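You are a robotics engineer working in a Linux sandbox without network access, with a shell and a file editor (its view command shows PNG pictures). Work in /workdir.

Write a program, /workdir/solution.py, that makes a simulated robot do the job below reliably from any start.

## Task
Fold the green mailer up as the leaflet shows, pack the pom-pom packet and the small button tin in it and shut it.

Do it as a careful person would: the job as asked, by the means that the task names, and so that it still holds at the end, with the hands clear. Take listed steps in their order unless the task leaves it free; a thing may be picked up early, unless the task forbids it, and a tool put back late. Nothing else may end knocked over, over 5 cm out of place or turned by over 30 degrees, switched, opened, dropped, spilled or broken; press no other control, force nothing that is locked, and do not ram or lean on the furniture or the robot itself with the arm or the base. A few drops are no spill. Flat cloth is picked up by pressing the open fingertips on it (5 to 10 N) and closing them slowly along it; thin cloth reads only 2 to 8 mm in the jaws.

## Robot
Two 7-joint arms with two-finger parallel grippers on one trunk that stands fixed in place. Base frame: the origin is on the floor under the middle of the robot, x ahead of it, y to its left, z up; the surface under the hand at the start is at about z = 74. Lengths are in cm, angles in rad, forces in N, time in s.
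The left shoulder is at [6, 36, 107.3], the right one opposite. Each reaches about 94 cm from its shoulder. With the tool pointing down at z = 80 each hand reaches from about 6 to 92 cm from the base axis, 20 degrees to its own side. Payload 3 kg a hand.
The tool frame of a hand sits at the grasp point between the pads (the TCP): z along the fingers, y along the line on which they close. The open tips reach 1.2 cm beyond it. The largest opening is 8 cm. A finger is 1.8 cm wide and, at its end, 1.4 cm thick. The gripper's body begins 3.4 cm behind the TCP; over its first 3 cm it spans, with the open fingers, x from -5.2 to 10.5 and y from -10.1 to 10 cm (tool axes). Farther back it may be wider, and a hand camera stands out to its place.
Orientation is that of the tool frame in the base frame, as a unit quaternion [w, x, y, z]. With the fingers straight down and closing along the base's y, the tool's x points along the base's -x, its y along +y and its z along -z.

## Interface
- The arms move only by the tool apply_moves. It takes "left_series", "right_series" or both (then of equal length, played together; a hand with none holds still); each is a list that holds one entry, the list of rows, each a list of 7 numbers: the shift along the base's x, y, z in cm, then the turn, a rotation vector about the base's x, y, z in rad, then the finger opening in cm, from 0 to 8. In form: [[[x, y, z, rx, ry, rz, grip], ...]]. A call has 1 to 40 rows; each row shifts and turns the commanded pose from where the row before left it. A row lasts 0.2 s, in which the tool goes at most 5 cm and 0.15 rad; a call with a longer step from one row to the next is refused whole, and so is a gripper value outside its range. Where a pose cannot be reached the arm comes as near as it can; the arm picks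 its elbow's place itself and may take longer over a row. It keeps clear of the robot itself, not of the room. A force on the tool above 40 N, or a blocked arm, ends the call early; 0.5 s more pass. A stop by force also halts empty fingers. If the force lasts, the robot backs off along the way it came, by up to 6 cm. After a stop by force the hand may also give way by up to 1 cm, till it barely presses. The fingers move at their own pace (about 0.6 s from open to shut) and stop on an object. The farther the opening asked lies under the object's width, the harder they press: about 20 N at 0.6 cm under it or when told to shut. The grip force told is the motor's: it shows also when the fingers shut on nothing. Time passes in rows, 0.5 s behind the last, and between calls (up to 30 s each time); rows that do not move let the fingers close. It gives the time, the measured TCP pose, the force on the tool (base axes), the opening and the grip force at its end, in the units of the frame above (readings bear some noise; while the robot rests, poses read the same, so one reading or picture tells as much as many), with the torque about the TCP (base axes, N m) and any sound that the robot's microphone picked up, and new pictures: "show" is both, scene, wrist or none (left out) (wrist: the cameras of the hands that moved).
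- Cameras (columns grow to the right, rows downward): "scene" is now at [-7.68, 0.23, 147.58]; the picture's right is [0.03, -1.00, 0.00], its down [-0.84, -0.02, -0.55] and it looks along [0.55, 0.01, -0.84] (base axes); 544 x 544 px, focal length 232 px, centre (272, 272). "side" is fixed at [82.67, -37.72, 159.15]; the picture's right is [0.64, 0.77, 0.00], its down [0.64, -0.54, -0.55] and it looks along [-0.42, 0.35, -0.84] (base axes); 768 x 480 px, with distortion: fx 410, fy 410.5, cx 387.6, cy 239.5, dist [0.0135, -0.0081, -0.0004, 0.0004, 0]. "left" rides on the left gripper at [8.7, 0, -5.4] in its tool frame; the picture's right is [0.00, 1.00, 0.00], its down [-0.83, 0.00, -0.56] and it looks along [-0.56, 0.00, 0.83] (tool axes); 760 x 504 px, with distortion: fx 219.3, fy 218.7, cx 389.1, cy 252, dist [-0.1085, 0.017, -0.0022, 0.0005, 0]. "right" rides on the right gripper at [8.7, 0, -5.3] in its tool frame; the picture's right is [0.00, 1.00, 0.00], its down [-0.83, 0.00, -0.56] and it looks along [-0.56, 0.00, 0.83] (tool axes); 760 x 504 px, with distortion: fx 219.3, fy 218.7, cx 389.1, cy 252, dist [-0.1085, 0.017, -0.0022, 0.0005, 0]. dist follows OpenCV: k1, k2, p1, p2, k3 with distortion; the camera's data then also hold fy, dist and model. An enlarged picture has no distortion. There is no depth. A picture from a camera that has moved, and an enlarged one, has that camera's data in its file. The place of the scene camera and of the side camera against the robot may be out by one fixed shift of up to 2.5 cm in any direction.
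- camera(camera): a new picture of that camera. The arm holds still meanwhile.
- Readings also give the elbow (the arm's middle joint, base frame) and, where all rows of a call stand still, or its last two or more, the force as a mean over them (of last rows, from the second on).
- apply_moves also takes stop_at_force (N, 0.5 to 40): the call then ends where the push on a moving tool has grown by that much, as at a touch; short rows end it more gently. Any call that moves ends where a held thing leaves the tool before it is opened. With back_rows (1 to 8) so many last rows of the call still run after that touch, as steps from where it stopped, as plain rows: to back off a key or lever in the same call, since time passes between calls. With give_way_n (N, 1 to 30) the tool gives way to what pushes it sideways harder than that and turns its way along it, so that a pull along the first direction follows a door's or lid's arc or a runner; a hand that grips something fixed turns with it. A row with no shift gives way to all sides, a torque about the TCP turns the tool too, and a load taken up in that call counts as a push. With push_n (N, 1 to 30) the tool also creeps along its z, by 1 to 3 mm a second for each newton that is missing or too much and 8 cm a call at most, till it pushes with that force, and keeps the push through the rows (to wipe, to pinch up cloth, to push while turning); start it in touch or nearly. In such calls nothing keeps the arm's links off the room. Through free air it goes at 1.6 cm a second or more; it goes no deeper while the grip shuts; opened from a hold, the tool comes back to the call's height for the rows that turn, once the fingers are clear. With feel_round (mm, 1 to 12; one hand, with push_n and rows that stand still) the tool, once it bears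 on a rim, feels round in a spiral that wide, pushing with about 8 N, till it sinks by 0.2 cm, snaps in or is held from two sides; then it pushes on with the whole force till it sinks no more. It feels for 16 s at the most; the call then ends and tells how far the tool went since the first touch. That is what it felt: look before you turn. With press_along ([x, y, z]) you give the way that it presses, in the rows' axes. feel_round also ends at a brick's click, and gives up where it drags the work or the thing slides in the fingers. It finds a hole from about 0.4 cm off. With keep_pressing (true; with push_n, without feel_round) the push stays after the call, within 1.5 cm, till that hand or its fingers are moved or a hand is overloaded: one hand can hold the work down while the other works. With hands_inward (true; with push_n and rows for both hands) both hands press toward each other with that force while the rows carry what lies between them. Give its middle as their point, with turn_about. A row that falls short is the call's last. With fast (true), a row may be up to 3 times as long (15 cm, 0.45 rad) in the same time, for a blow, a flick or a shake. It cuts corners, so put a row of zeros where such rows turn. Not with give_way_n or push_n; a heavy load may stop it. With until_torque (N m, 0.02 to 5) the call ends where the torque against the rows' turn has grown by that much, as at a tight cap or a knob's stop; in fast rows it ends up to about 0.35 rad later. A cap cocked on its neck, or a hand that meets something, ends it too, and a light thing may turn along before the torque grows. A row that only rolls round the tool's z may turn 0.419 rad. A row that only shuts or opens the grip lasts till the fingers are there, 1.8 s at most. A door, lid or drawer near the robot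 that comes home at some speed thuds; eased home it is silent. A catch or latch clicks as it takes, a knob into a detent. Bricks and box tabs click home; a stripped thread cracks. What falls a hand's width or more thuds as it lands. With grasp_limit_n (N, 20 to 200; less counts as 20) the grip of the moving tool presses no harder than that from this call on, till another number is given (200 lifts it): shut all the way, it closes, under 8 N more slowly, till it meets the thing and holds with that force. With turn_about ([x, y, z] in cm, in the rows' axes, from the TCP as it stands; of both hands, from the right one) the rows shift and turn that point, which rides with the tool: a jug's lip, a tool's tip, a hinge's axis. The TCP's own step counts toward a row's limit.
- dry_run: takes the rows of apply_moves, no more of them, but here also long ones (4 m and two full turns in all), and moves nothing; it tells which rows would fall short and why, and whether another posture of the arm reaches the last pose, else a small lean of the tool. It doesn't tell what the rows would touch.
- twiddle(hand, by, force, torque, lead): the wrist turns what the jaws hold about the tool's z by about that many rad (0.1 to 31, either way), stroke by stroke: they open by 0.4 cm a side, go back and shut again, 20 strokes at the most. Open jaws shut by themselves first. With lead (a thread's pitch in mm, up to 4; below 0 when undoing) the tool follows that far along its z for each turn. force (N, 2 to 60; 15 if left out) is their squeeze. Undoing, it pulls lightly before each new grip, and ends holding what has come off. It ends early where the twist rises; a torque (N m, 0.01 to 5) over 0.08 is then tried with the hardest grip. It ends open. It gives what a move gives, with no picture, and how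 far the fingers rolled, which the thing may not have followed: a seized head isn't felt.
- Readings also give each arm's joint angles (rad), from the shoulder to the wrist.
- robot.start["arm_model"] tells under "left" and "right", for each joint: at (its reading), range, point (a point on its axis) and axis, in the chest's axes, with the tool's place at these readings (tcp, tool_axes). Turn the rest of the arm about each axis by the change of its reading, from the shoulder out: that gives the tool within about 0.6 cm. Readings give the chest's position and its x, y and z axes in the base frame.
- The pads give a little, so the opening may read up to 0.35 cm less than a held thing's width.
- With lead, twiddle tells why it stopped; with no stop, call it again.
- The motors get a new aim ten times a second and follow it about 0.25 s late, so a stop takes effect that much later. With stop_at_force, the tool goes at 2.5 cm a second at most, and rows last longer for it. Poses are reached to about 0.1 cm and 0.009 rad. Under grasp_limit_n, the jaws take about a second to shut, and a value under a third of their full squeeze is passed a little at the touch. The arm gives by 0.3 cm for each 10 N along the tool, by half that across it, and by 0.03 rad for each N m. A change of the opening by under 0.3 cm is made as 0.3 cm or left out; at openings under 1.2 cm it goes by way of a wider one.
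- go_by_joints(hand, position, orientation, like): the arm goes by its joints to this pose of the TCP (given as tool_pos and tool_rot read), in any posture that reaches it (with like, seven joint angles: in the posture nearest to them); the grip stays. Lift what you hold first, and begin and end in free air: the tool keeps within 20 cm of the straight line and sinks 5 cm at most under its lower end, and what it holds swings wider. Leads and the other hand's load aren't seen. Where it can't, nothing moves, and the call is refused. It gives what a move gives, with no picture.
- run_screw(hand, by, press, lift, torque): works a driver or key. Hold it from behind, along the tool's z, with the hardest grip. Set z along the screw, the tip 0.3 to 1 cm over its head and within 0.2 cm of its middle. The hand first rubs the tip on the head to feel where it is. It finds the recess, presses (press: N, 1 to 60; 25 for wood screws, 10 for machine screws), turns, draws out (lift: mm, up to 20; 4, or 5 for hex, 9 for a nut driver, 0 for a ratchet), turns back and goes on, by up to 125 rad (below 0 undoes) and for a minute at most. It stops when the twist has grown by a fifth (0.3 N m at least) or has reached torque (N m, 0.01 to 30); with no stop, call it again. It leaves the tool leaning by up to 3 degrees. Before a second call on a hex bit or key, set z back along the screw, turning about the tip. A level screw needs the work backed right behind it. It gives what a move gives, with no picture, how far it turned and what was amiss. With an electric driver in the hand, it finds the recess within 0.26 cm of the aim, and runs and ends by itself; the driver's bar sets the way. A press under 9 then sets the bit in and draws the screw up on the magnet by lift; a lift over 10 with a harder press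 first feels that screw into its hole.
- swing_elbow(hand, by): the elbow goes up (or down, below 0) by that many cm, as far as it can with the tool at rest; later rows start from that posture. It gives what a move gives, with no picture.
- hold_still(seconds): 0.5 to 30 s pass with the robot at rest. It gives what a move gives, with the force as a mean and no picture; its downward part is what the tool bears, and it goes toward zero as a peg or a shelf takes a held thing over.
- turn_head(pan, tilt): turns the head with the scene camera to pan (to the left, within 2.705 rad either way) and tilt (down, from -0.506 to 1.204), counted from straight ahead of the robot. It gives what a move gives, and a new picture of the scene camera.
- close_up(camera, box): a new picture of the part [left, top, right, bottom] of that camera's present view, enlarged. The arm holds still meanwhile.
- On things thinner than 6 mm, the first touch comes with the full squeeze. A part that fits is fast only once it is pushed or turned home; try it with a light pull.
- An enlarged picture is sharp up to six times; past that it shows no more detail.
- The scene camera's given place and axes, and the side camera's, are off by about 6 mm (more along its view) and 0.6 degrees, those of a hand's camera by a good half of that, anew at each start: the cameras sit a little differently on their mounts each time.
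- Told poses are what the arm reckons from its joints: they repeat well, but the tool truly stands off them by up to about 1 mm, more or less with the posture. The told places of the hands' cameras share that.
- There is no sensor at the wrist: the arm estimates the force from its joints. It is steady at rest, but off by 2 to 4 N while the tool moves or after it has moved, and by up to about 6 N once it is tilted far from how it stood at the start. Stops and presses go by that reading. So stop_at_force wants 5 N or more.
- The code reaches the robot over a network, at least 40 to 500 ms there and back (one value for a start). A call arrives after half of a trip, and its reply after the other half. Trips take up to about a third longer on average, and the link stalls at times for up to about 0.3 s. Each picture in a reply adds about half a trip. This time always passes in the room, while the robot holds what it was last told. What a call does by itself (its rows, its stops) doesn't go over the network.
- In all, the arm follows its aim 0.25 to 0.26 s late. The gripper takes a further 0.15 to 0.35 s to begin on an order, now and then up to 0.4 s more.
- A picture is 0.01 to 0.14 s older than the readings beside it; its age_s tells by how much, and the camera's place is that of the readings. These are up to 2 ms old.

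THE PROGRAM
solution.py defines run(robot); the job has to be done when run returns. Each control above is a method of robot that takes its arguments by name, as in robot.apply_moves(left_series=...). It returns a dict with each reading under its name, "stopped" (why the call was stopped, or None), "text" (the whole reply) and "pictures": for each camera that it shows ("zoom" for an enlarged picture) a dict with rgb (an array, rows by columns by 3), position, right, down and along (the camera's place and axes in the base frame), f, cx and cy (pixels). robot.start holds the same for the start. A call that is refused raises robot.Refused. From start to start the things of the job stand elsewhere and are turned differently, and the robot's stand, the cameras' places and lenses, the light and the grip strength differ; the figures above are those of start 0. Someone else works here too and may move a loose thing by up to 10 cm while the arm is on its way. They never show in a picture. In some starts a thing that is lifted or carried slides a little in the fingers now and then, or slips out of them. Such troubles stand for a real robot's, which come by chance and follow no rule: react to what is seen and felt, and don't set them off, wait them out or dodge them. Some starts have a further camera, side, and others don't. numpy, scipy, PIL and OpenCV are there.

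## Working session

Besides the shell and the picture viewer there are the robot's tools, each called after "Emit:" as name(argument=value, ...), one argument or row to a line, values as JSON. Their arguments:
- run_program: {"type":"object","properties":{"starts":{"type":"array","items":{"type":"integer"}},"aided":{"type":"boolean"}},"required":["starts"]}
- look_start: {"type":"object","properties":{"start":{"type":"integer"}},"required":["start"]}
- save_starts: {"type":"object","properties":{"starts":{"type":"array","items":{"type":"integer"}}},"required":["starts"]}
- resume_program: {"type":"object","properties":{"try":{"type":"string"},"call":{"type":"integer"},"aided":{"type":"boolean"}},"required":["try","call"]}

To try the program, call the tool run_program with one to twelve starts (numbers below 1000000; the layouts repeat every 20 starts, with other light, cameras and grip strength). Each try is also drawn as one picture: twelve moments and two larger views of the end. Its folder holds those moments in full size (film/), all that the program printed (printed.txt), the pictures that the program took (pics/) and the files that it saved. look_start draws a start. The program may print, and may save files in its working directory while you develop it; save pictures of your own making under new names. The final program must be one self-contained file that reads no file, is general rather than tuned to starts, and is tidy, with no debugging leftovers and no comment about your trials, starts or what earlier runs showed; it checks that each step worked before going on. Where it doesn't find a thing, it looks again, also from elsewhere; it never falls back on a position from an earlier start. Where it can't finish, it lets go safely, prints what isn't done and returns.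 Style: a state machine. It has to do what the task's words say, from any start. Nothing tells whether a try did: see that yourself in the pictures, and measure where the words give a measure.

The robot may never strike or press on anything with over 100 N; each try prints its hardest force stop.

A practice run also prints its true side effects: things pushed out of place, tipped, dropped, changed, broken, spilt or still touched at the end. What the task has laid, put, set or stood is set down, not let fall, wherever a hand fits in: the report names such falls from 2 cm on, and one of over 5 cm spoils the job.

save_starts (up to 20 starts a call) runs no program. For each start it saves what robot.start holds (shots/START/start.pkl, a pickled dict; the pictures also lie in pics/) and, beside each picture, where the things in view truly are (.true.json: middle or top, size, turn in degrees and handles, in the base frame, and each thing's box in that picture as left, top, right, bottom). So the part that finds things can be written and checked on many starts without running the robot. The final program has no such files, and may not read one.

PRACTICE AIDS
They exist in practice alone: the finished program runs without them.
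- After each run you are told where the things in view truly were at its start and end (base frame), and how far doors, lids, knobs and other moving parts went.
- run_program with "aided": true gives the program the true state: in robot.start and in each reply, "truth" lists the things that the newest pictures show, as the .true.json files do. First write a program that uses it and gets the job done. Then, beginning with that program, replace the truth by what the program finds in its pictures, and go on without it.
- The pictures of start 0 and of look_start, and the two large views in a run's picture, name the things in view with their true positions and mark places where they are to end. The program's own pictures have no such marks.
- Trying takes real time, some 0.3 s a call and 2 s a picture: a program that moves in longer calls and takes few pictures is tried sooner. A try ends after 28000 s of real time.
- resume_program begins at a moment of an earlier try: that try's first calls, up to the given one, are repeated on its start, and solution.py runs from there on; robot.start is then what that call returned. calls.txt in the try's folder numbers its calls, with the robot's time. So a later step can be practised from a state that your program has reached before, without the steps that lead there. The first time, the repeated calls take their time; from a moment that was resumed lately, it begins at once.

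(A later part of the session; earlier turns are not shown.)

```bash
cd /workdir; sed -n 648,1020p solution.py
```

```text
# ---------------------------------------------------------------- holds and strokes

DOWN = lean(0, 0, 180)
UPRIGHT = (0, 10, 10, 135, 0, 30, -20)  # the arm's posture for a hand that points down
GRASP_SLANT, GRASP_HEIGHT = 12, 1.1
Leg = namedtuple("Leg", "poses speed spin dwell newtons", defaults=(3.0, 0.14, 0, None))  # so many newtons end it
Stroke = namedtuple("Stroke", "like legs")  # the arm's posture, and the legs to play in it
Hold = namedtuple("Hold", "like pose way newtons wall", defaults=(0, CARD))  # a press, or a pinch on a wall

ON_BASE = Hold((40, 35, 0, 120, 25, 58, 20), tip_at((3.2, 4, 0.8), lean(0, 38, 180), 8), (2, 0, 8), 24)
ON_BACK = Hold((-10, 50, 35, 108, 10, 50, 42), tip_at((10, 7, 0.8), lean(40, 38, 210), 0), (5, 1, 9), 16)
ON_SIDE = Hold((-20, 30, 30, 141, -30, 12, -55), tip_at((0, 20.3, 0.45), lean(90, 10, 90), 8), (0, 2, 9), 15)
ON_RIM = Hold((0, 25, 15, 130, 90, 80, 15), tip_at((0, 9, 6.6), lean(90, 85, -90), 8, (-0.9, 0, 1)), (0, 5, 4), 16)
HANDLE = Hold((-15, 10, 40, 140, 0, 30, -70), tip_at((-WALL_X, 3, 4.6), lean(90, 0, 90), 4), (0, 0, 19))
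LEVER = HANDLE._replace(pose=tip_at((-WALL_X, 7, 4.6), lean(90, 15, 90), 4))
FRONT_PINCH = Hold((-15, -1, 28, 147, 59, 42, -126), tip_at((-WALL_X, 5.9, 5.2), lean(90, 36, 90), 4), (-0.5, 5, 9))
SIDE_PINCH = Hold((0, 15, 35, 150, -130, 50, -26), tip_at((-1.7, 9, 5.3), lean(180, 55, 0), 3.5), (-5, 0, 7), wall=0.95)


def item_grasp(x, y, z, slant=GRASP_SLANT):
    """The fingertips at a place, the hand leaning clear of the upright lid."""
    return tip_at((x, y, z), lean(180, slant, 180), tip=(0, 0, 1))


def front_wall_stroke():
    """Catch the overhanging edge on the fingers' slant, then carry the wall well past upright."""
    def by_slant(angle):
        c, s = cos_sin(angle)
        return tip_at((-WALL_X - 6.02 * c, 4, 6.02 * s), lean(180, 28, 0), 0, (0.9, 0, 0.1))

    def by_tip(angle):
        c, s = cos_sin(angle)
        R = lean(180, np.interp(angle, (60, 90, 145), (28, 15, 30)), 0)
        return tip_at((-WALL_X - 5.1 * c - 0.15 * s, 4, 0.15 + 5.1 * s - 0.15 * c), R, 0, (0.8, 0, 1.15))

    start = by_slant(0)
    return Stroke((20, 28, 38, 149, -104, 40, -26), [
        Leg([start.shifted(12, 0, 16), start.shifted(-1.5, 0, 8), start.shifted(-1.5, 0, 3)]),
        Leg([start.shifted(-1.3, 0, -0.4)], 1.0),
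        Leg([start.shifted(-0.5, 0, -0.4), *map(by_slant, range(0, 31, 5))], 0.25),
        Leg([*map(by_tip, (*range(30, 151, 10), 155))], 0.6, dwell=6),
        Leg([*map(by_tip, range(150, 59, -10)), by_tip(60).shifted(-1, 0, 5)], 1.0)])


def lever_pose(angle):
    """The pinch on the front wall, with the base lifted about the back wall's crease."""
    c, s = cos_sin(angle)
    R, foot = turn((0, 1, 0), 0.4 * angle), vec(-WALL_X, 0, 0)
    return Pose(vec(WALL_X - 2 * WALL_X * c, 0, 2 * WALL_X * s) + R @ (LEVER.pose.p - foot), R @ LEVER.pose.R, None)


def back_wall_stroke(rest):
    """Get under the raised end of the lid, sweep it over and slide down to press the wall itself."""
    def behind(angle, radius, slant):
        c, s = cos_sin(angle)
        R, out = lean(0, slant, 180), vec(s, 0, -c)
        tip = min(vec((0.9, 0, 1), (0.7, 0, 1.2), (-0.9, 0, 1), (-0.7, 0, 1.2)), key=lambda corner: R @ corner @ out)
        clear_of_other_arm = np.interp(radius, (6, 17), (1.5, 4))
        return tip_at(vec(WALL_X + radius * c, clear_of_other_arm, 0.15 + radius * s) + 0.15 * out, R, 0, tip)

    rise = [behind(a, np.interp(a, (rest, 55, 100), (22.6, 22.1, 21)), np.interp(a, (20, 100), (-10, 18)))
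            for a in np.linspace(rest - 3, 100, 14)]
    over = [behind(*key) for key in ((120, 21, 25), (128, 17, 33), (135, 12, 33), (142, 8, 30),
                                     (147, 5.8, 25), (152, 5.7, 21), (158, 5.7, 17))]
    start, end = behind(rest - 5, 24.8, -10), behind(78, 21, 13)
    return Stroke((20, 45, 18, 80, -20, 55, 32), [
        Leg([start.shifted(-6, 8, 12), start.shifted(z=7), start]),
        Leg(rise + over[:4], 1.1),
        Leg(over[4:], 0.4, dwell=6),
        Leg([*over[-2::-1], rise[-1], end, end.shifted(z=5), end.shifted(-2, 20, 5)], 1.5)])


def flap_pusher(hinge, angle, toward, slant, camera, grip, radius, height):
    """Open jaws astride an upright flap, the outer pad bearing on it as it swings to the front."""
    c, s = cos_sin(angle)
    R, along, inward = lean(toward, slant, camera), vec(-s, c, 0), vec(-c, -s, 0)
    y = -np.sign(R[:, 1] @ inward) * grip / 2
    pose = tip_at(vec(*hinge, height) + radius * along, R, grip, (0, y, 1.2))
    pad = pose.p + vec(*[(x, y, z) for x in (-0.9, 0.9) for z in (0, 1.2)]) @ R.T
    return pose.shifted(*-inward * (((pad - vec(*hinge, 0)) @ inward).max() + CARD / 2))


def back_ear_stroke():
    way = [flap_pusher((WALL_X, 8.99), *key) for key in (
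        (0, 88, 28, 92, 8, 4.5, 1.4), (15, 90, 28, 96, 7.8, 4.5, 1.4), (30, 94, 28, 106, 6.8, 4.5, 1.7),
        (50, 102, 25, 130, 5.4, 4.5, 2.8), (70, 120, 17, 156, 4.4, 4.5, 3.6), (90, 180, 13, 174, 3.4, 4.5, 3.8),
        (110, 200, 15, 180, 3, 4.5, 4), (130, 200, 16, 180, 3, 4.4, 4.1), (150, 195, 17, 180, 3, 4.3, 4.2),
        (165, 190, 17, 180, 3, 4.2, 4.2), (175, 190, 17, 180, 3, 4.2, 4.2))]
    loose = way[5].opened(4)
    return Stroke((-5, 22, 18, 131, 50, 34, -122), [
        Leg([way[0].shifted(2.5, 6, 3), way[0].shifted(2.5)]),
        Leg(way[:9], 0.5, 0.08),
        Leg(way[9:], 0.4, dwell=5),
        Leg([*way[9:5:-1], loose, loose.shifted(-1, 1, 6)], 1.2)])


def front_ear_stroke():
    def pushing(angle):
        c, s = cos_sin(angle)
        radius, height = np.interp(angle, (-20, 40), (4.4, 4.1)), np.interp(angle, (30, 145), (2.3, 3.5))
        point = vec(-WALL_X, 8.99, height) + radius * vec(s, c, 0) - CARD / 2 * vec(c, -s, 0)
        return tip_at(point, lean(90, 38, 180), 8, (np.interp(angle, (85, 95), (-0.8, 0.8)), 4, 1.2))

    way = [*map(pushing, (*range(-20, 121, 20), 135, 145))]
    return Stroke((10, 10, 10, 140, 80, 30, -50), [
        Leg([way[0].shifted(-2, 2, 6), way[0].shifted(-2, 0, 0.3), way[0]], 2.0),
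        Leg(way[:3], 0.5, 0.1),
        Leg(way[3:], 0.7, 0.1, dwell=5),
        Leg([*way[8:4:-1], way[5].shifted(0, 2, 6)], 1.2)])


def back_wall_nudge():
    """Tip the back wall in by its lid and let it come back slowly, so that it stays upright."""
    def at(x, y, z):
        return tip_at((x, y, z), DOWN, 0)

    return Stroke(UPRIGHT, [
        Leg([at(4, 20, 27), at(15.5, 4, 27), at(15.5, 4, 20)]),
        Leg([at(10, 4, 21), at(3.3, 4, 21.3)], 0.8, dwell=2),
        Leg([at(9, 4, 21.3), at(11, 4, 27)], 0.5),
        Leg([at(2, 20, 27)])])


def side_hook(x, y, z, slant=33):
    return tip_at((x, y, z), lean(90, slant, 180), 8, (0, 4, 1.2))


def side_arc(angle):
    """The outer pad under the end of the side's panels, which stand at an angle."""
    (c, s), slant = cos_sin(angle), np.interp(angle, (30, 90), (33, 15))
    lean_c, lean_s = cos_sin(slant)
    y = SIDE_Y + 13.2 * c + 0.15 * s - 1.5 * lean_s + np.interp(angle, (50, 90), (0, 0.3))
    return side_hook(np.interp(angle, (15, 60), (-4.2, -2)), y, 0.15 + 13.2 * s - 1.5 * lean_c, slant)


def inner_pad(y, z, grip, slant=19):
    """The jaws across a side, with the tip of the inner pad at a place."""
    c, s = cos_sin(slant)
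    x = np.interp(z, (5, 10), (-1.8, -3))
    return Pose(vec(x, y + grip / 2, z + 1.2 * c + 0.7 * s), lean(180, slant, 180), grip)


def astride(angle):
    """One pad on the outer wall, the other on the inner panel, which points down by an angle."""
    c, s = cos_sin(angle)
    inner, outer = 8.64 - 4.05 * c - 0.15 * s, np.interp(angle, (10, 50), (10.2, 9.5))
    pose = inner_pad(inner, 6.55 - 4.05 * s + 0.15 * c, outer - inner, np.interp(angle, (10, 50), (19, 4)))
    return Leg([pose], 0.25)


def roll_stroke():
    """Stand the side up and roll its inner panel over the ears, ending with the jaws astride both."""
    def standing(angle):
        c, s = cos_sin(angle)
        return inner_pad(SIDE_Y + 13.2 * c + 0.15 * s + 1.45, 13.2 * s - 2, 5.4)

    def rolling(angle):
        (c, s), (half_c, half_s) = cos_sin(angle), cos_sin(angle / 2)
        radius = np.interp(angle, (0, 90), (4.7, 5.4))
        y, z = SIDE_Y - 0.68 * half_s - radius * s + 0.15 * c, 6.46 + 0.68 * half_c + radius * c + 0.15 * s
        return inner_pad(y + 1.45, z, 5.4)

    return Stroke((15, -12, -4, 152, -12, 21, 21), [
        Leg([standing(38).shifted(z=8), standing(38)], 2.0),
        Leg([*map(standing, range(38, 91, 4))], 0.8),
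        Leg([*map(rolling, range(10, 91, 10))], 0.6),
        *map(astride, (10, 25, 40, 50, 60, 70))])


def gathering_stroke():
    """Get astride a side again that was rolled in and has sprung open."""
    def outer_pad(y, z, slant, grip):
        return tip_at((-1.8, y, z), lean(90, slant, 180), grip, (0, grip / 2, 1.2))

    start = outer_pad(16, 4, 33, 8)
    return Stroke((-25, 25, 45, 135, 75, 40, -55), [
        Leg([start.shifted(z=8), start], 2.0),
        *[Leg([outer_pad(*key)], 0.4, 0.06) for key in ((9.8, 4.4, 33, 8), (9.7, 4.2, 22, 7), (9.7, 4, 10, 5.5))],
        *map(astride, (40, 50, 60, 70))])


def side_jaws(y, z, grip, roll=0):
    """The jaws astride a side wall, rolled so that the top of the hand leans outward."""
    return Pose(vec(-1.8, y, z), turn((1, 0, 0), -roll) @ lean(180, 4, 180), grip)


def squeeze_stroke(gap):
    """Slacken the jaws, then close them while they rock, which walks the tabs over the floor."""
    return Stroke(None, [Leg([side_jaws(9.47 - gap / 2, 3.75, gap + 0.5, -4)], 0.2),
                         Leg([side_jaws(9, 3.9, 0.75, 4)], 0.1, 0.025)])


def seating_stroke():
    """Press the top of the side wall with the palm."""
    return Stroke(None, [Leg([side_jaws(9, 3.8, 0.9)], 0.1), Leg([side_jaws(9, 2.9, 0.9)], 0.06, newtons=24),
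                         Leg([side_jaws(9, 3.8, 0.9)], 0.2)])


def wing_stroke():
    """Like a back ear, but higher and ahead of the hinge, as the lid gives way to the push."""
    way = [flap_pusher((5.3 - 2.2 * cos_sin(key[0])[0] * min(1, (key[0] + 5) / 20), 8.2), *key, 4, 11.5) for key in (
        (-5, 88, 28, 92, 8), (15, 90, 28, 96, 7.8), (30, 94, 28, 106, 6.8), (50, 102, 25, 130, 5.4),
        (70, 120, 19, 156, 4.4), (90, 180, 18, 174, 3.4), (110, 195, 20, 180, 3), (130, 195, 20, 180, 3),
        (145, 190, 20, 180, 3), (155, 190, 20, 180, 3))]
    loose = way[5].opened(4.5)
    return Stroke((-10, 18, 33, 135, 41, 26, -104), [
        Leg([way[0].shifted(2.5, 8, 3), way[0].shifted(2.5)]),
        Leg(way, 0.5, 0.08, dwell=5),
        Leg(way[-2:4:-1], 1.2),
        Leg([loose, loose.shifted(-3, 1, 8)])])


def lid_end(lid, y):
    """The flap's crease, with the lid leaning forward by an angle from upright."""
    c, s = cos_sin(lid)
    return LID_HINGE + vec(-LID_LENGTH * s, y, LID_LENGTH * c)


def flap_strokes(lid, flap):
    """Pinch the tuck flap where it stands; kink it against the lid, which bends back meanwhile; let it go."""
    def along_flap(lid, slant, grip=None, radius=4.6):
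        c, s = cos_sin(slant)
        return Pose(lid_end(lid, 3.5) + radius * vec(-s, 0, c), lean(180, slant, 90), grip)

    start, above = (along_flap(lid, lid + flap, 7, radius) for radius in (4.6, 10.6))
    keys = [key for key in ((-12, 15), (-25, 30), (-35, 45), (-45, 60)) if key[1] - key[0] > flap]
    pinch = [Leg([above.shifted(0, 16, 2), above, start], 2.0), Leg([start.opened(1.2)]), Leg([start.opened(0)])]
    kink = [Leg([along_flap(*key) for key in keys], 0.5, 0.08, dwell=5),
            Leg([along_flap(-30, 45), along_flap(-20, 40)], 0.7)]
    release = [Leg([along_flap(-20, 40, 4)]), Leg([along_flap(-20, 40, 4, 10)])]
    return Stroke((-10, 24, 46, 112, -21, 53, -44), pinch), Stroke(None, kink), Stroke(None, release)


def closing_stroke():
    """Take lid and flap between the fingertips, steer the flap in behind the front wall and press home."""
    def jaws(front, slant, grip):
        c, s = cos_sin(slant)
        return tip_at(front + vec(c, 0, s) * grip / 2, lean(180, slant, 90), grip)

    def on_flap(lid, flap, slant, slack=0.0):
        c, s = cos_sin(lid + flap)
        front = lid_end(lid, 3) + 4.2 * vec(-s, 0, c) + 0.15 * vec(c, 0, s)
        (c, s), across = cos_sin(lid), cos_sin(lid - slant)[0]
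        return jaws(front, slant, min(8, (0.15 - (front - lid_end(lid, 3)) @ vec(c, 0, s)) / across + slack))

    def on_lid(lid, x, z):
        (c, s), front = cos_sin(lid), vec(x, 3, z)
        return jaws(front, np.degrees(np.arcsin((0.15 - (front - LID_HINGE) @ vec(c, 0, s)) / 6)) - 90 + lid, 6)

    steer = [on_flap(*key) for key in (
        (-20, 70, -15, 3.6), (-18, 90, -15, 3.6), (-17, 104, -15, 3.6), (-17, 104, -15, 2.4), (-17, 104, -15, 1.2),
        (-15, 105, -15), (0, 109, -13), (15, 109, -5), (30, 109, 5), (45, 109, 14), (55, 109, 17), (60, 108, 18))]
    home = [on_lid(*key) for key in (
        (66, -4.8, 7.1), (72, -4.9, 7.1), (78, -5.1, 7.1), (84, -5.6, 7.3), (89, -6, 7.3), (96, -6, 7.3))]
    return Stroke((-10, 24, 46, 112, -21, 53, -44), [
        Leg([steer[0].shifted(0, 16, 7), steer[0].shifted(z=5), steer[0].shifted(z=1)], 2.0),
        *[Leg([pose], 0.5, 0.08) for pose in steer],
        *[Leg([pose], 0.3, 0.05) for pose in home[:-1]],
        Leg(home[-1:], 0.1, 0.02, dwell=6, newtons=12),
        Leg([home[-1].shifted(z=1)], 0.3), Leg([home[-1].shifted(z=10)])])

# ---------------------------------------------------------------- pushing the flat blank

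Table = namedtuple("Table", "z edge far")
Push = namedtuple("Push", "track normal result")
GYRATION = 14.3  # how far from its centre the blank's friction acts
FINGERS = 1.45  # half the width of the shut fingertips
SHOULDERS = 6 + 36j, 6 - 36j


def flat(points):
    """Places on the table as complex numbers."""
    return np.asarray(points)[..., 0] + 1j * np.asarray(points)[..., 1]


def straight_edges():
    """Where a fingertip fits against the blank's outline: places from its centre, and inward normals."""
    outlines = [np.float32(panel.corners[:, :2]) for panel in PANELS.values()]

    def on_card(z):
        return any(cv2.pointPolygonTest(outline, (z.real, z.imag), False) >= 0 for outline in outlines)

    rim = [(p, n) for points, normals in RIMS.values() for p, n in zip(flat(points), flat(normals))]
    fit = [(p, n) for p, n in rim if all(on_card(p + n * complex(-0.2, aside)) for aside in (-1.6, 1.6))
           and not any(on_card(p + n * complex(out, aside)) for out in (0.4, 2, 4.5) for aside in (-2, 0, 2))]
    places, normals = np.array(fit[::3]).T
    return places - flat(CENTRE), -normals


class PushPlanner:
    """Searches for pushes of one finger that bring the blank square to the table's near edge.

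    A push in a fixed direction of the blank moves it along an arc. States are the place of the
    blank's centre and its heading, both as complex numbers.
    """

    def __init__(self, table, things, caution):
        self.table, self.things, self.caution = table, things, caution
        places, normals = straight_edges()
        place, normal, skew, length = np.broadcast_arrays(
            places[:, None, None], normals[:, None, None], np.radians([-9, 0, 9])[:, None], vec(1.5, 3, 5, 8, 12, 17))
        force = normal * np.exp(1j * skew)
        rate = (np.conj(place) * force).imag / GYRATION ** 2 + 1e-9
        travel = length / abs(force + 1j * rate * place)
        keep = abs(rate * travel) < np.radians(48)
        self.place, self.normal, self.length = place[keep], normal[keep], length[keep]
        self.pivot, self.angle = (1j * force / rate)[keep], (rate * travel)[keep]
        corners = np.vstack([panel.corners for panel in PANELS.values()])
        self.hull = flat(cv2.convexHull(np.float32(corners[:, :2]))[:, 0]) - flat(CENTRE)

    def distance(self, centre, heading):
        """How far a state is from those in which the front wall overhangs."""
        base, yaw = centre - flat(CENTRE) * heading, abs(np.angle(heading))
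        ahead = np.maximum(abs(base.real - self.table.edge - 8.6) - 0.6, 0)
        return np.sqrt(ahead ** 2 + np.maximum(abs(base.imag) - 4, 0) ** 2 + (GYRATION * np.maximum(yaw - 0.1, 0)) ** 2)

    def trespass(self, centre, heading):
        """By how much the blank comes too near the edge, the back of the table or other things."""
        hull = centre[:, None] + heading[:, None] * self.hull
        worst = np.maximum.reduce([self.table.edge + 7 - centre.real, hull.real.max(1) - self.table.far + 2,
                                   abs(hull.imag).max(1) - 40])
        for thing in self.things:
            worst = np.maximum(worst, 6.5 - abs(hull - thing).min(1))
        return np.maximum(worst, 0)

    def carried(self, points, share):
        return self.pivot + (points - self.pivot) * np.exp(1j * self.angle * share)

    def successors(self, centre, heading, spare):
        """The pushes for which the hand has room, with some to spare, and the states they lead to."""
        finger = self.place - FINGERS * self.normal
        track = centre[:, None] + heading[:, None] * np.array(
            [finger - self.normal, self.carried(finger, 0.5), self.carried(finger, 1)])[:, None]
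        room = np.minimum.reduce([track.real - self.table.edge - 2.5, min(self.table.far - 11.5, 74) - track.real,
                                  33 - abs(track.imag), *(abs(track - shoulder) - 32 for shoulder in SHOULDERS),
                                  *(abs(track - thing) - 7.5 for thing in self.things)])
        state, push = np.nonzero(room.min(0) > spare + self.caution)
        return (state, push, centre[state] + heading[state] * self.carried(0, 1)[push],
                heading[state] * np.exp(1j * self.angle[push]))

    def plan(self, mailer):
        """The first push of the best series, or None if none gains anything."""
        centre, heading = np.array([flat(mailer.world(CENTRE))]), np.exp(1j * np.radians([mailer.yaw]))
        start = centre[0], heading[0]
        first, spent, best = None, np.zeros(1), (4 * self.distance(*start) + 20, None)
        for _ in range(10):
            allowed = self.trespass(centre, heading)
            state, push, centre, heading = self.successors(centre, heading, 0 if first is None else 1.5)
            first, spent = push if first is None else first[state], spent[state] + 5 + 0.3 * self.length[push]
            left = self.distance(centre, heading)
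            order = np.argsort(spent + 2 * left)
            order = order[self.trespass(centre[order], heading[order]) <= allowed[state[order]]]
            cell = np.round(centre[order] / 1.5) + 1000 * np.round(np.angle(heading[order]) / 0.1)
            order = order[np.sort(np.unique(cell, return_index=True)[1])[:300]]
            if not len(order):
                break
            centre, heading, first, spent, left = (a[order] for a in (centre, heading, first, spent, left))
            cost = spent + 4 * left + 6 * (left > 0)
            best = min(best, (cost.min(), first[cost.argmin()]), key=lambda option: option[0])
            if spent.min() + 5 > best[0]:
                break
        return None if best[1] is None else self.describe(best[1], mailer, *start)

    def describe(self, push, mailer, centre, heading):
        finger = self.place - FINGERS * self.normal
        track = [(finger - 1.2 * self.normal)[push]] + [self.carried(finger, s)[push] for s in np.linspace(0, 1, 7)]
        base = centre + heading * self.carried(-flat(CENTRE), 1)[push]
        result = replace(mailer, x=base.real, y=base.imag, yaw=wrap(mailer.yaw + np.degrees(self.angle[push])))
        normal = np.degrees(np.angle(heading * self.normal[push]) + self.angle[push] / 2)
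        return Push([(z.real, z.imag) for z in centre + heading * np.array(track)], normal, result)

# ---------------------------------------------------------------- looking and holding
```

```bash
cd /workdir; sed -n 1018,1185p solution.py
```

```text
# ---------------------------------------------------------------- looking and holding

class Workplace:
    """What is known of the table and the mailer, and the ways to look at it and to hold it."""

    def __init__(self, robot):
        self.robot, self.arms = robot, Arms(robot)
        self.table = Table(z=74.0, edge=None, far=None)
        self.mailer = self.scene = None
        self.mounts = {"scene": None, "left": None, "right": None}
        self.gains = {camera: colour_gains(picture["rgb"]) for camera, picture in robot.start["pictures"].items()}
        self.holds = {LEFT: None, RIGHT: None}

    def balanced(self, camera, picture):
        """The picture without its camera's colour cast."""
        if self.gains.get(camera) is None:
            self.gains[camera] = colour_gains(picture["rgb"])
        gains = self.gains[camera]
        return picture if gains is None else {**picture, "rgb": np.minimum(picture["rgb"] * gains, 255 * gains.min())}

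    def view(self, camera):
        self.arms.wait(0.5)
        return View(self.balanced(camera, self.robot.camera(camera=camera)["pictures"][camera]), self.mounts[camera])

    def zoom(self, point, reach):
        """The head's enlarged view of what lies within reach of a point."""
        scene = View(self.scene, self.mounts["scene"])
        half = min(reach / scene.pixel_size(point), min(scene.centre))
        u, v = np.clip(scene.project(point), half, vec(*scene.rgb.shape[1::-1]) - half)
        reply = self.robot.close_up(camera="scene", box=[int(u - half), int(v - half), int(u + half), int(v + half)])
        return View(self.balanced("scene", reply["pictures"]["zoom"]), self.mounts["scene"])

    def look(self, *creases, expected=None):
        """Find the mailer again, and how far the given creases are folded."""
        guess = expected or self.mailer
        for reach, yaws in ((32, None), (45, range(-30, 31, 5)), (60, range(-60, 61, 5))):
            view = self.zoom(guess.world((5, 0, 4)), reach)
            start = guess if yaws is None else match_coarsely(view, guess, guess.yaw + np.array(yaws))
            found, share = fit_mailer(view, start, creases)
            if share > 0.72 and found.off(guess) < 24:
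                self.mailer = found
                return view
        raise Trouble("the mailer isn't seen as it should look")

    def look_from_side(self, place, folds):
        """Find creases that the head sees badly, by the right hand's camera with that hand at a place."""
        self.let_go(RIGHT)
        self.play(RIGHT, Stroke(ON_SIDE.like, [Leg([Pose(vec(*place), ON_SIDE.pose.R, 8)])]))
        view = self.view("right")
        self.rest(RIGHT)
        seen, _ = fit_mailer(view, self.mailer.folded(folds), folds)
        seen, _, share = fit_edges([view.picture], seen, folds, view.mount, HAND_MOUNT)
        if share < 0.55:
            raise Trouble("the mailer isn't seen from the side as it should look")
        self.mailer = self.mailer.folded(seen.folds)

    def check_folds(self, folds):
        """Look whether creases have stayed at about the angles that they should keep."""
        self.look(*folds, expected=self.mailer.folded(folds))
        for name, angle in folds.items():
            if angle > 0 and self.mailer.folds[name] < 0.7 * angle:
                raise Trouble(f"the {name} panel hasn't stayed folded")

    def in_place(self):
        """Whether what the hands leave to be seen of the mailer agrees with where it was."""
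        view = self.zoom(self.mailer.world((5, 0, 4)), 32)
        return find_edges(view, self.mailer, 0.6 / view.pixel_size(self.mailer.world(CENTRE)))[3] > 0.55

    def ready(self, side, R, like, grip=None):
        """Stand by at that side of the table, with the hand so turned and the arm in a posture."""
        pose, now = Pose(vec(48, 27 * side, self.table.z + 38) + 14 * R[:, 2], R, grip), self.arms.aim[side]
        if np.linalg.norm(pose.p - now.p) > 0.5 or np.linalg.norm(rotvec(R @ now.R.T)) > 0.03:
            self.arms.swing(side, pose, like)
        if grip is not None and grip != now.grip:
            self.arms.open(side, grip)

    def rest(self, side, grip=None):
        self.ready(side, DOWN, UPRIGHT, grip)

    def move(self, side, *path, **options):
        """Move through poses that are given for the left hand in the mailer's frame."""
        return self.arms.move(side, *(self.mailer.pose(side, pose) for pose in path), **options)

    def play(self, side, stroke):
        if stroke.like:
            first = self.mailer.pose(side, stroke.legs[0].poses[0])
            self.rest(side)
            self.ready(side, first.R, stroke.like, first.grip)
        for leg in stroke.legs:
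            move = self.arms.move if len(leg.poses) > 1 else self.arms.work_to
            limit = {"stop_at_force": leg.newtons} if leg.newtons else {}
            move(side, *(self.mailer.pose(side, pose) for pose in leg.poses), speed=leg.speed, spin=leg.spin, **limit)
            if leg.dwell:
                self.arms.wait(leg.dwell)

    def hold(self, side, hold):
        """Take a hold on the mailer, unless the hand has it already."""
        if self.holds[side] is hold:
            return
        self.let_go(side)
        self.play(side, Stroke(hold.like, [Leg([hold.pose.shifted(*hold.way).shifted(z=3)])]))
        if not self.in_place():
            raise Trouble("the mailer has moved")
        self.holds[side] = hold
        if hold.newtons:
            self.move(side, hold.pose.shifted(*hold.way), hold.pose.shifted(z=2))
            self.arms.press(side, self.mailer.pose(side, hold.pose), hold.newtons)
            return
        sag = 0 if hold is SIDE_PINCH else -0.45
        self.move(side, hold.pose.shifted(*hold.way).shifted(sag), hold.pose.shifted(sag), speed=2)
        self.move(side, hold.pose.shifted(sag / 3).opened(hold.wall + 0.9))
        self.move(side, hold.pose.opened(0), grasp_limit_n=200)
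        self.check_pinch(side, hold.wall)

    def check_pinch(self, side, thickness):
        if abs(self.arms.read(side, "opening") - thickness) > 0.1 + 0.15 * thickness:
            raise Trouble("the fingers haven't got the card")

    def let_go(self, side):
        hold, self.holds[side] = self.holds[side], None
        if hold is None:
            return
        if hold.newtons:
            self.arms.move(side, self.arms.pose(side).shifted(z=0.6).opened(None), speed=0.4)
        else:
            self.arms.open(side, 3)
        way = self.mailer.R @ (vec(*hold.way) * (1, side, 1))
        self.arms.move(side, self.arms.aim[side].shifted(*way))
        self.rest(side)

    def let_go_all(self):
        for side in HAND:
            self.let_go(side)

    def back_out(self, side):
        """Slacken the fingers and draw the hand out, then up and toward its own side."""
        now = self.arms.pose(side)
        if now.p[2] < self.table.z + 23:
            self.arms.open(side, min(now.grip + 1.5, 8))
            clear = self.arms.aim[side].shifted(*(vec(0, 0, 6) if now.R[2, 2] < -0.9 else -6 * now.R[:, 2]))
            self.arms.work_to(side, clear, speed=0.6)
        now = self.arms.aim[side]
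        out, up = side * max(20 - side * now.p[1], 0), max(self.table.z + 24 - now.p[2], 0)
        self.arms.move(side, now.shifted(0, out / 2, up), now.shifted(0, out, up), speed=2)

    def drag(self, side, x, y):
        """Slide the mailer by its front wall to a place, square to the robot.

        The fingers leave it squarer than the head can see it, which puts that camera right.
        """
        self.hold(side, HANDLE)
        start = self.mailer
        stations = np.linspace((start.x, start.y, start.yaw), (x, y, 0), 9)
        way = [replace(start, x=a, y=b, yaw=yaw) for a, b, yaw in stations]
        grasp = HANDLE.pose.opened(None)
        self.arms.move(side, *(place.pose(side, grasp).shifted(z=0.2) for place in way), way[-1].pose(side, grasp),
                       speed=1.5, spin=0.08)
        loose = () if "right top" in start.folds else ("back", "front")
        view = self.look(*loose, expected=way[-1])
        square = replace(self.mailer, x=x + 0.1, yaw=0.0)
        if self.mailer.off(square) > 1.5 or abs(square.y - y) > 2.5:
            raise Trouble("the mailer didn't come along with the hand")
        self.mailer = square
        self.mounts["scene"] = fit_edges([view.picture], square, (), view.mount, HEAD_MOUNT, move=False)[1]

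# ---------------------------------------------------------------- the job
```

```bash
cd /workdir; sed -n 1183,1602p solution.py
```

```text
# ---------------------------------------------------------------- the job

State = namedtuple("State", "name act folds back", defaults=({}, 0))  # the folds to check; how far a trouble sets back
TRIES = 4


class Job(Workplace):
    """The steps of the job. Each one takes the holds that it needs."""

    def __init__(self, robot):
        super().__init__(robot)
        self.things = []  # where the things to pack lie
        self.load = None  # the item in a hand, and the pose in which it was picked up
        self.centred = False
        self.troubles = Counter()

    def states(self):
        walls = {"back": 80, "front": 84}
        states = [
            State("find the mailer", self.survey),
            State("make room for the blank", self.make_room),
            State("square the blank", self.square_blank, back=1),
            State("make room for the hands", self.make_room),
            State("raise the front wall", self.raise_front_wall, {"front": 84}, back=2),
            State("loosen the back wall", self.loosen_back_wall, {**walls, "back": 25}),
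            State("raise the back wall", self.raise_back_wall, walls),
            State("bring the mailer within easy reach", self.centre_mailer, walls)]
        for side in (RIGHT, LEFT):
            for end, stroke in (("back", back_ear_stroke()), ("front", front_ear_stroke())):
                ear, act = f"{HAND[side]} {end} ear", partial(self.fold, side, stroke, ON_SIDE)
                states.append(State(f"turn in the {ear}", act, {**walls, ear: 88}))
        for side in (RIGHT, LEFT):
            outer = f"{HAND[side]} outer"
            states += [State(f"raise the {outer} wall", partial(self.raise_side, side), {"back": 80, outer: 44}),
                       State(f"lock the {HAND[side]} inner wall", partial(self.lock_side, side), {outer: 90})]
        for side in (RIGHT, LEFT):
            outer = f"{HAND[side]} outer"
            states.append(State(f"level the {HAND[side]} wall's top", partial(self.level_side, side), {outer: 90}))
        states += [State(f"pack the {item.name}", partial(self.pack, item)) for item in (PACKET, TIN)]
        for side in (RIGHT, LEFT):
            wing, act = f"{HAND[side]} wing", partial(self.fold, side, wing_stroke(), SIDE_PINCH)
            states.append(State(f"fold the {wing}", act, {wing: 90}))
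        return states + [State("fold the tuck flap", self.fold_flap, {"lid": -17}),
                         State("shut the lid", self.shut_lid, {"lid": 90, "flap": 90})]

    def stand_clear(self):
        """After a trouble, put down or let go of everything, the working hand first."""
        for side in sorted(HAND, key=lambda side: self.holds[side] is not None):
            for step in (self.put_back, self.let_go, self.back_out, self.rest):
                try:
                    self.arms.take_stock(side)
                    step(side)
                except Trouble as trouble:
                    print(f"While standing clear: {trouble}")

    def recover(self, creases):
        """Find the mailer as a trouble has left it, and bring it back if it is out of easy reach."""
        if "back" in creases and not self.centred:
            self.settle_base(creases)
        self.look(*creases)
        astray = self.mailer.off(Frame(self.work_x(), 0, self.table.z, 0)) > 5
        if self.centred and astray and self.mailer.folds.get("lid", 0) < 10:
            self.centre_mailer()

    def settle_base(self, creases):
        """With its back wall bent but not up, the blank can rock onto its lid. If it has, hold the base down."""
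        self.look("base", *creases)
        try:
            if self.mailer.folds["base"] > 6:
                self.hold(LEFT, ON_SIDE)
        finally:
            self.mailer = self.mailer.folded({"base": 0})

    # ---- finding things

    def survey(self):
        """Find the blank and the table, and learn from them how the cameras sit."""
        anew = self.troubles["find the mailer"]
        apart = {side: [Pose(vec(48, (32 + 2 * anew) * side, self.table.z + 30), DOWN, 8)] for side in HAND}
        self.arms.move_both(apart)
        reply = self.robot.turn_head(pan=0.0, tilt=0.97 - 0.04 * anew)
        self.scene = self.balanced("scene", reply["pictures"]["scene"])
        blank = match_coarsely(View(self.scene), Mailer(50, 0, self.table.z, 0), range(-180, 180, 5))
        middle, pictures = Frame(*blank.world(CENTRE), 0), []
        side = LEFT if middle.y > 0 else RIGHT
        for camera, slant, reach in ((180, 0, 6), (90, 18, -2), (0, 0, 7)):
            place = turn((0, 0, 1), camera) @ vec(reach - anew, 0, 26 + anew)
            self.arms.move(side, middle.pose(side, Pose(place, lean(camera - 180, slant, camera), None)), speed=4)
            pictures.append(self.view(HAND[side]).picture)
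        self.rest(side)
        sight = match_coarsely(View(pictures[1]), blank, blank.yaw + np.arange(-6, 7, 3))
        blank, self.mounts[HAND[side]], share = fit_edges(pictures, sight, loose_mount=HAND_MOUNT)
        if share < 0.75:
            raise Trouble("the hand's camera doesn't see a flat blank")
        self.mounts["scene"] = None
        view = self.zoom(blank.world(CENTRE), 34)
        seen = match_coarsely(view, blank, blank.yaw + np.arange(-3, 4, 3))
        shift = np.r_[view.axes @ vec(blank.x - seen.x, blank.y - seen.y, 0), 0, 0, 0]
        _, self.mounts["scene"], share = fit_edges([view.picture], blank, (), shift, HEAD_MOUNT, move=False)
        edge = find_table_edge(View(pictures[-1], self.mounts[HAND[side]]), blank)
        if share < 0.75 or np.linalg.norm(self.mounts["scene"][:3]) > 5.5 or edge is None:
            raise Trouble("the cameras don't agree")
        self.mailer = blank
        self.table = Table(self.table.z, edge, find_far_limit(View(self.scene, self.mounts["scene"]), blank, edge))

    def find_on_table(self, item):
        """Where the item lies on the table, by the head's camera or else by a hand's."""
        for y, reach in ((20 * item.side, 40), (0, 75)):
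            view = self.zoom(vec(self.table.edge + 22, y, self.table.z), reach)
            place = find_item(view, item, self.table.z, self.table.edge)
            if place:
                return place
        for side in (item.side, -item.side):
            self.rest(side)
            self.arms.move(side, Pose(vec(self.table.edge + 16, 24 * side, self.table.z + 28), DOWN, 8))
            place = find_item(self.view(HAND[side]), item, self.table.z, self.table.edge)
            self.rest(side)
            if place:
                return place
        raise Trouble(f"the {item.name} isn't seen")

    def find_in_box(self, item):
        """Where the item lies flat on the mailer's floor, by its hand's camera; or None."""
        clear, over = (self.mailer.pose(LEFT, Pose(vec(x, item.spot[1], 27), DOWN, None)) for x in (-4, 2))
        self.arms.move(item.side, clear, over)
        place = find_item(self.view(HAND[item.side]), item, self.table.z + CARD, self.table.edge)
        self.arms.move(item.side, clear)
        self.rest(item.side)
        if place is None:
            return None
        rim = self.mailer.local(place.world(np.c_[item.outline, np.zeros(len(item.outline))]))
        return place if (abs(rim[:, :2]) < (WALL_X + 0.5, SIDE_Y)).all() else None

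    # ---- moving the things to pack

    def pick(self, item, place, slant):
        """Grasp the item with the hand leaning toward the robot by an angle, and lift it a little."""
        side = item.side
        place = replace(place, yaw=(place.yaw + 95) % 180 - 95 if item is PACKET else 0)
        self.rest(side, item.width + 2.6)
        for height in (13, 5, 5, 5):
            aimed_at = place
            self.arms.move(side, *(place.pose(LEFT, item_grasp(0, 0, z, slant)) for z in (13, height)), speed=4)
            place = find_item(self.view(HAND[side]), item, place.z, self.table.edge, near=place)
            if place is None:
                raise Trouble(f"the {item.name} isn't under the hand")
            turned = wrap(2 * (place.yaw - aimed_at.yaw)) / 2 if item is PACKET else 0
            place = replace(place, yaw=aimed_at.yaw + turned)
            if height < 13 and place.off(aimed_at) < 1.2:
                break
        grasp = place.pose(LEFT, item_grasp(0, 0, GRASP_HEIGHT, slant))
        self.arms.move(side, grasp.shifted(z=2.1))
        if self.arms.move(side, grasp, speed=0.4, stop_at_force=8):
            raise Trouble(f"a finger came down on the {item.name}")
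        self.arms.open(side, 0, grasp_limit_n=20)
        self.load = item, grasp
        self.arms.move(side, self.arms.aim[side].shifted(z=0.8), speed=0.5)
        if abs(self.arms.read(side, "opening") - item.width) > 0.5:
            raise Trouble(f"the {item.name} isn't in the fingers")

    def set_down(self, item, pose):
        """Lower the item toward a pose till something bears it or the hand, and let go."""
        self.arms.move(item.side, pose, speed=0.2, stop_at_force=6)
        self.load = None
        self.arms.move(item.side, self.arms.pose(item.side).shifted(z=0.1).opened(item.width + 0.8))
        self.arms.wait(0.5)
        self.arms.move(item.side, self.arms.aim[item.side].shifted(-1, 0, 9), grasp_limit_n=200)

    def put_back(self, side):
        """If the hand still has an item, set it down where it was picked up."""
        if self.load and self.load[0].side == side:
            (item, grasp), now, self.load = self.load, self.arms.aim[side], None
            if self.arms.read(side, "opening") > item.width / 3:
                if np.linalg.norm(now.p - grasp.p) > 2:
                    above = grasp.shifted(z=10)
                    self.arms.move(side, now.shifted(z=above.p[2] - now.p[2]), above, grasp.shifted(z=1))
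                self.set_down(item, grasp)

    def put_aside(self, item):
        """Move the item out of the way of the card and of the hands, if it isn't; gives where it lies."""
        def in_the_way(x, y):
            return abs(y) < 32.5 or x < (self.work_x() + 4.5 if abs(y) < 38 else 47)

        card = flat(np.vstack([RIMS[name][0] @ R.T + t for name, (R, t) in self.mailer.placements().items()]))
        place, y = self.find_on_table(item), 33.5 * item.side
        free = [x for x in np.arange(self.table.edge + 7, min(self.table.far - 8, 70))
                if not in_the_way(x, y) and abs(card - complex(x, y)).min() > 7]
        x = min(free, key=lambda x: abs(x - place.x), default=None)
        if in_the_way(place.x, place.y) and free and np.hypot(x - place.x, y - place.y) > 1.5:
            spot = Frame(x, y, self.table.z, 55 if item is PACKET else 0)
            self.pick(item, place, -18)
            put = spot.pose(LEFT, item_grasp(0, 0, GRASP_HEIGHT, -18))
            self.arms.move(item.side, put.shifted(z=0.8), speed=1.5, spin=0.1)
            self.set_down(item, put)
            self.rest(item.side)
            place = self.find_on_table(item)
        return place

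    def make_room(self):
        self.things = [complex(place.x, place.y) for place in map(self.put_aside, (PACKET, TIN))]

    def fetch(self, item):
        """Pick the item up. If it lies close to the box, the box has to make way first."""
        side, place = item.side, self.find_on_table(item)
        x, y, _ = self.mailer.local((place.x, place.y, 0))
        if abs(x) < WALL_X + 1 and abs(y) < SIDE_Y + 1:
            raise Trouble(f"the {item.name} lies askew in the mailer")
        if abs(y) < 21:
            self.drag(-side, self.work_x(), side * np.clip(side * place.y - 24, -15, 0))
            self.let_go(-side)
            place = self.put_aside(item)
            self.centre_mailer()
        self.pick(item, place, GRASP_SLANT)

    def pack(self, item):
        side, (x, y) = item.side, item.spot
        self.let_go_all()
        self.look()
        if self.troubles[f"pack the {item.name}"] and self.find_in_box(item):
            return
        self.fetch(item)
        self.arms.move(side, self.arms.aim[side].shifted(z=9))
        beside, over = (self.mailer.pose(LEFT, item_grasp(*point)) for point in ((-1, 28 * side, 11), (0, y, 10)))
        self.arms.move(side, beside, over)
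        held = find_item(self.view(HAND[side]), item, self.table.z + 10 - GRASP_HEIGHT, self.table.edge)
        if held is None:
            raise Trouble(f"the {item.name} isn't seen in the fingers")
        x -= np.clip(self.mailer.local((held.x, held.y, 0))[0], -1.5, 1.5)
        self.arms.move(side, *(self.mailer.pose(LEFT, item_grasp(x, y, z)) for z in (9, 3.4)), speed=1)
        self.set_down(item, self.mailer.pose(LEFT, item_grasp(x, y, 1.5)))
        if self.find_in_box(item) is None:
            raise Trouble(f"the {item.name} doesn't lie in the mailer")

    # ---- folding

    def square_blank(self):
        planner = PushPlanner(self.table, self.things, caution=2 * (self.troubles["square the blank"] % 2))
        self.look()
        for _ in range(24):
            if planner.distance(flat(self.mailer.world(CENTRE)), np.exp(1j * np.radians(self.mailer.yaw))) < 0.8:
                return
            push = planner.plan(self.mailer)
            if push is None:
                break
            self.push(push)
        raise Trouble("the blank can't be pushed to the table's edge")

    def push(self, push):
        side = LEFT if np.mean(push.track, 0)[1] > 0 else RIGHT
        R = lean(0, 0, side * ((side * push.normal + 60) % 180 + 30))
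        track = [tip_at((x, y, self.table.z), R, 0) for x, y in push.track]
        self.rest(side, 0)
        self.arms.move(side, track[0].shifted(z=14), track[0].shifted(z=3.5), speed=4)
        if self.arms.move(side, track[0].shifted(z=0.7), speed=0.5, stop_at_force=10):
            raise Trouble("something lies under the finger")
        self.arms.hover(side, 0.13)
        height = self.arms.aim[side].p[2] - track[0].p[2]
        self.arms.move(side, *(pose.shifted(z=height) for pose in track[1:]), speed=0.5, stop_at_force=9)
        away = -0.8 * vec(*cos_sin(push.normal), 0)
        self.arms.move(side, self.arms.aim[side].shifted(*away).shifted(z=0.4), speed=0.5)
        self.arms.move(side, self.arms.aim[side].shifted(z=12), speed=4)
        self.rest(side)
        self.look(expected=push.result)

    def raise_front_wall(self):
        like, (approach, *legs) = front_wall_stroke()
        self.play(RIGHT, Stroke(like, [approach]))
        self.hold(LEFT, ON_BASE)
        self.play(RIGHT, Stroke(None, legs))
        self.let_go(LEFT)
        self.rest(RIGHT)

    def loosen_back_wall(self):
        """Lift the base against the back wall, so that the lid stands off the table afterward."""
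        if self.holds[LEFT] is None:
            self.drag(RIGHT, max(min(self.table.far - 32, 49), self.table.edge + 6.5), 0)
        self.hold(RIGHT, LEVER)
        self.hold(LEFT, ON_BACK)
        self.move(RIGHT, *map(lever_pose, range(0, 66, 5)), speed=1)
        self.arms.wait(5)
        self.move(RIGHT, *map(lever_pose, range(60, 34, -5)), speed=1)
        self.let_go(LEFT)
        self.move(RIGHT, *map(lever_pose, range(30, -1, -5)), speed=0.5, stop_at_force=10)

    def raise_back_wall(self):
        self.hold(LEFT, ON_SIDE)
        self.let_go(RIGHT)
        self.look("back")
        self.fold(RIGHT, back_wall_stroke(np.clip(self.mailer.folds["back"], 15, 50)), ON_SIDE)

    def work_x(self):
        """Where the base has to be for the arms to get at all its sides."""
        return max(min(self.table.far - 17, 52), self.table.edge + 9)

    def centre_mailer(self):
        self.let_go(LEFT)
        self.drag(RIGHT, self.work_x(), 0)
        self.let_go(RIGHT)
        self.centred = True

    def fold(self, side, stroke, hold):
        """Play a stroke with one hand while the other holds the mailer."""
        self.let_go(side)
        self.hold(-side, hold)
        self.play(side, stroke)
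        self.rest(side)

    def raise_side(self, side):
        """Lift the mailer by its front wall, hook a fingertip under the side and swing it up."""
        self.let_go(side)
        self.hold(-side, FRONT_PINCH)
        if side == RIGHT:
            self.play(side, back_wall_nudge())
        grasp, put = self.arms.aim[-side], partial(self.mailer.pose, side)
        self.play(side, Stroke((0, 25, 20, 135, 75, 40, -55), [Leg([side_hook(-4.2, 24.5, 6)])]))
        lifted = grasp.shifted(z=3 if side == RIGHT else 2.2)
        self.arms.move_both({side: [put(side_hook(-4.2, 24, 1.15))], -side: [lifted]}, 1)
        self.move(side, side_hook(-4.2, 21.6, 1.15), speed=0.4)
        self.arms.move_both({side: [put(side_hook(-4.2, 21.4, 1.3)), put(side_arc(15))],
                             -side: [grasp.shifted(z=0.3), grasp.shifted(z=-0.2)]}, 0.4)
        self.play(side, Stroke(None, [Leg([*map(side_arc, range(20, 91, 5))], 0.8, dwell=4),
                                      Leg([*map(side_arc, range(85, 44, -10)), side_arc(45).shifted(0, 1, 5)], 1.5)]))
        self.rest(side)

    def lock_side(self, side):
        """Roll the inner panel in, squeeze its tabs over their slots and press them in till both click."""
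        outer, top, inner = (f"{HAND[side]} {part}" for part in ("outer", "top", "inner"))
        if self.mailer.folds[outer] < 80:
            self.arms.clicks = 0
        self.hold(-side, FRONT_PINCH)
        self.play(side, gathering_stroke() if top in self.mailer.folds else roll_stroke())
        self.mailer = self.mailer.folded({top: 55, inner: 62})
        self.arms.open(-side, 1.3)
        for _ in range(10):
            self.play(side, squeeze_stroke(self.arms.read(side, "opening")))
            if self.arms.read(side, "opening") < 1:
                self.play(side, seating_stroke())
            if self.arms.clicks >= 2:
                break
        else:
            raise Trouble("the tabs didn't click")
        self.mailer = self.mailer.folded({top: 85, inner: 95, "front": 88, "back": 88})
        self.play(side, Stroke(None, [Leg([side_jaws(9.2, 4, 3)], 0.3), Leg([side_jaws(9.2, 13, 3).shifted(-1)])]))
        self.rest(side)
        self.let_go(-side)

    def level_side(self, side):
        """Press the inner edge of a side wall's top, which sinks the tabs all the way into their slots."""
        high, low, edge = (tip_at((x, 8.7, z), lean(180, 10, 180), 0) for x, z in ((-3, 14), (-1, 8.5), (-1, 6.7)))
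        self.rest(side, 0)
        self.move(side, high, low)
        self.arms.press(side, self.mailer.pose(side, edge), 20)
        self.arms.wait(4)
        self.move(side, low, speed=0.5)
        self.move(side, high)
        self.rest(side)

    def fold_flap(self):
        """The head sees the folded flap edge on, so the fingers tell whether it came along."""
        if self.troubles["fold the tuck flap"]:
            self.look_from_side((4, 15, 32), {"lid": -8, "flap": 30})
        lid, flap = (self.mailer.folds.get(name, 0) for name in ("lid", "flap"))
        if flap > 50 and lid + flap > 35 and lid < -8:
            return
        pinch, kink, release = flap_strokes(lid, flap)
        self.hold(RIGHT, SIDE_PINCH)
        for stroke in (pinch, kink):
            self.play(LEFT, stroke)
            self.check_pinch(LEFT, CARD)
        self.play(LEFT, release)
        self.rest(LEFT)
        self.mailer = self.mailer.folded({"flap": 60})

    def press_lid(self):
        """Press the lid's front end down. The height at which it bears the fingertips tells whether it is home."""
        high, low, under = (tip_at((-3.7, 0, z), DOWN, 0) for z in (15, 9, 5.6))
        self.rest(LEFT, 0)
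        self.move(LEFT, high, low)
        borne = self.move(LEFT, under, speed=0.15, stop_at_force=12)
        height = self.arms.pose(LEFT).p[2] - tip_at((0, 0, self.table.z), DOWN).p[2]
        self.move(LEFT, high)
        self.rest(LEFT)
        if not borne or height > WALL_TOP + 0.1:
            raise Trouble("the lid doesn't go home")

    def shut_lid(self):
        """Close the lid, and look from the side whether it stays down with the hands off."""
        self.fold(LEFT, closing_stroke(), ON_RIM)
        self.let_go(RIGHT)
        self.press_lid()
        self.mailer = self.mailer.folded({"flap": 90})
        self.look_from_side((0, 11, 14), {"lid": 90})
        if self.mailer.folds["lid"] + self.mailer.folds["back"] < 171:
            raise Trouble("the lid hasn't stayed shut")


def run(robot):
    job = Job(robot)
    states, now, unsure = job.states(), 0, None
    while now < len(states):
        state = states[now]
        try:
            if unsure is not None and job.mailer:
                job.recover(unsure)
            unsure = None
            state.act()
            if state.folds:
                job.check_folds(state.folds)
            now += 1
        except Trouble as trouble:
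            print(f"Trying to {state.name}: {trouble}")
            job.stand_clear()
            job.troubles[state.name] += 1
            if job.troubles[state.name] == TRIES:
                print("Not done:", "; ".join(left.name for left in states[now:]))
                return
            now -= state.back
            unsure = {**states[now].folds, **state.folds}
    print("The mailer is folded, packed and shut.")
```

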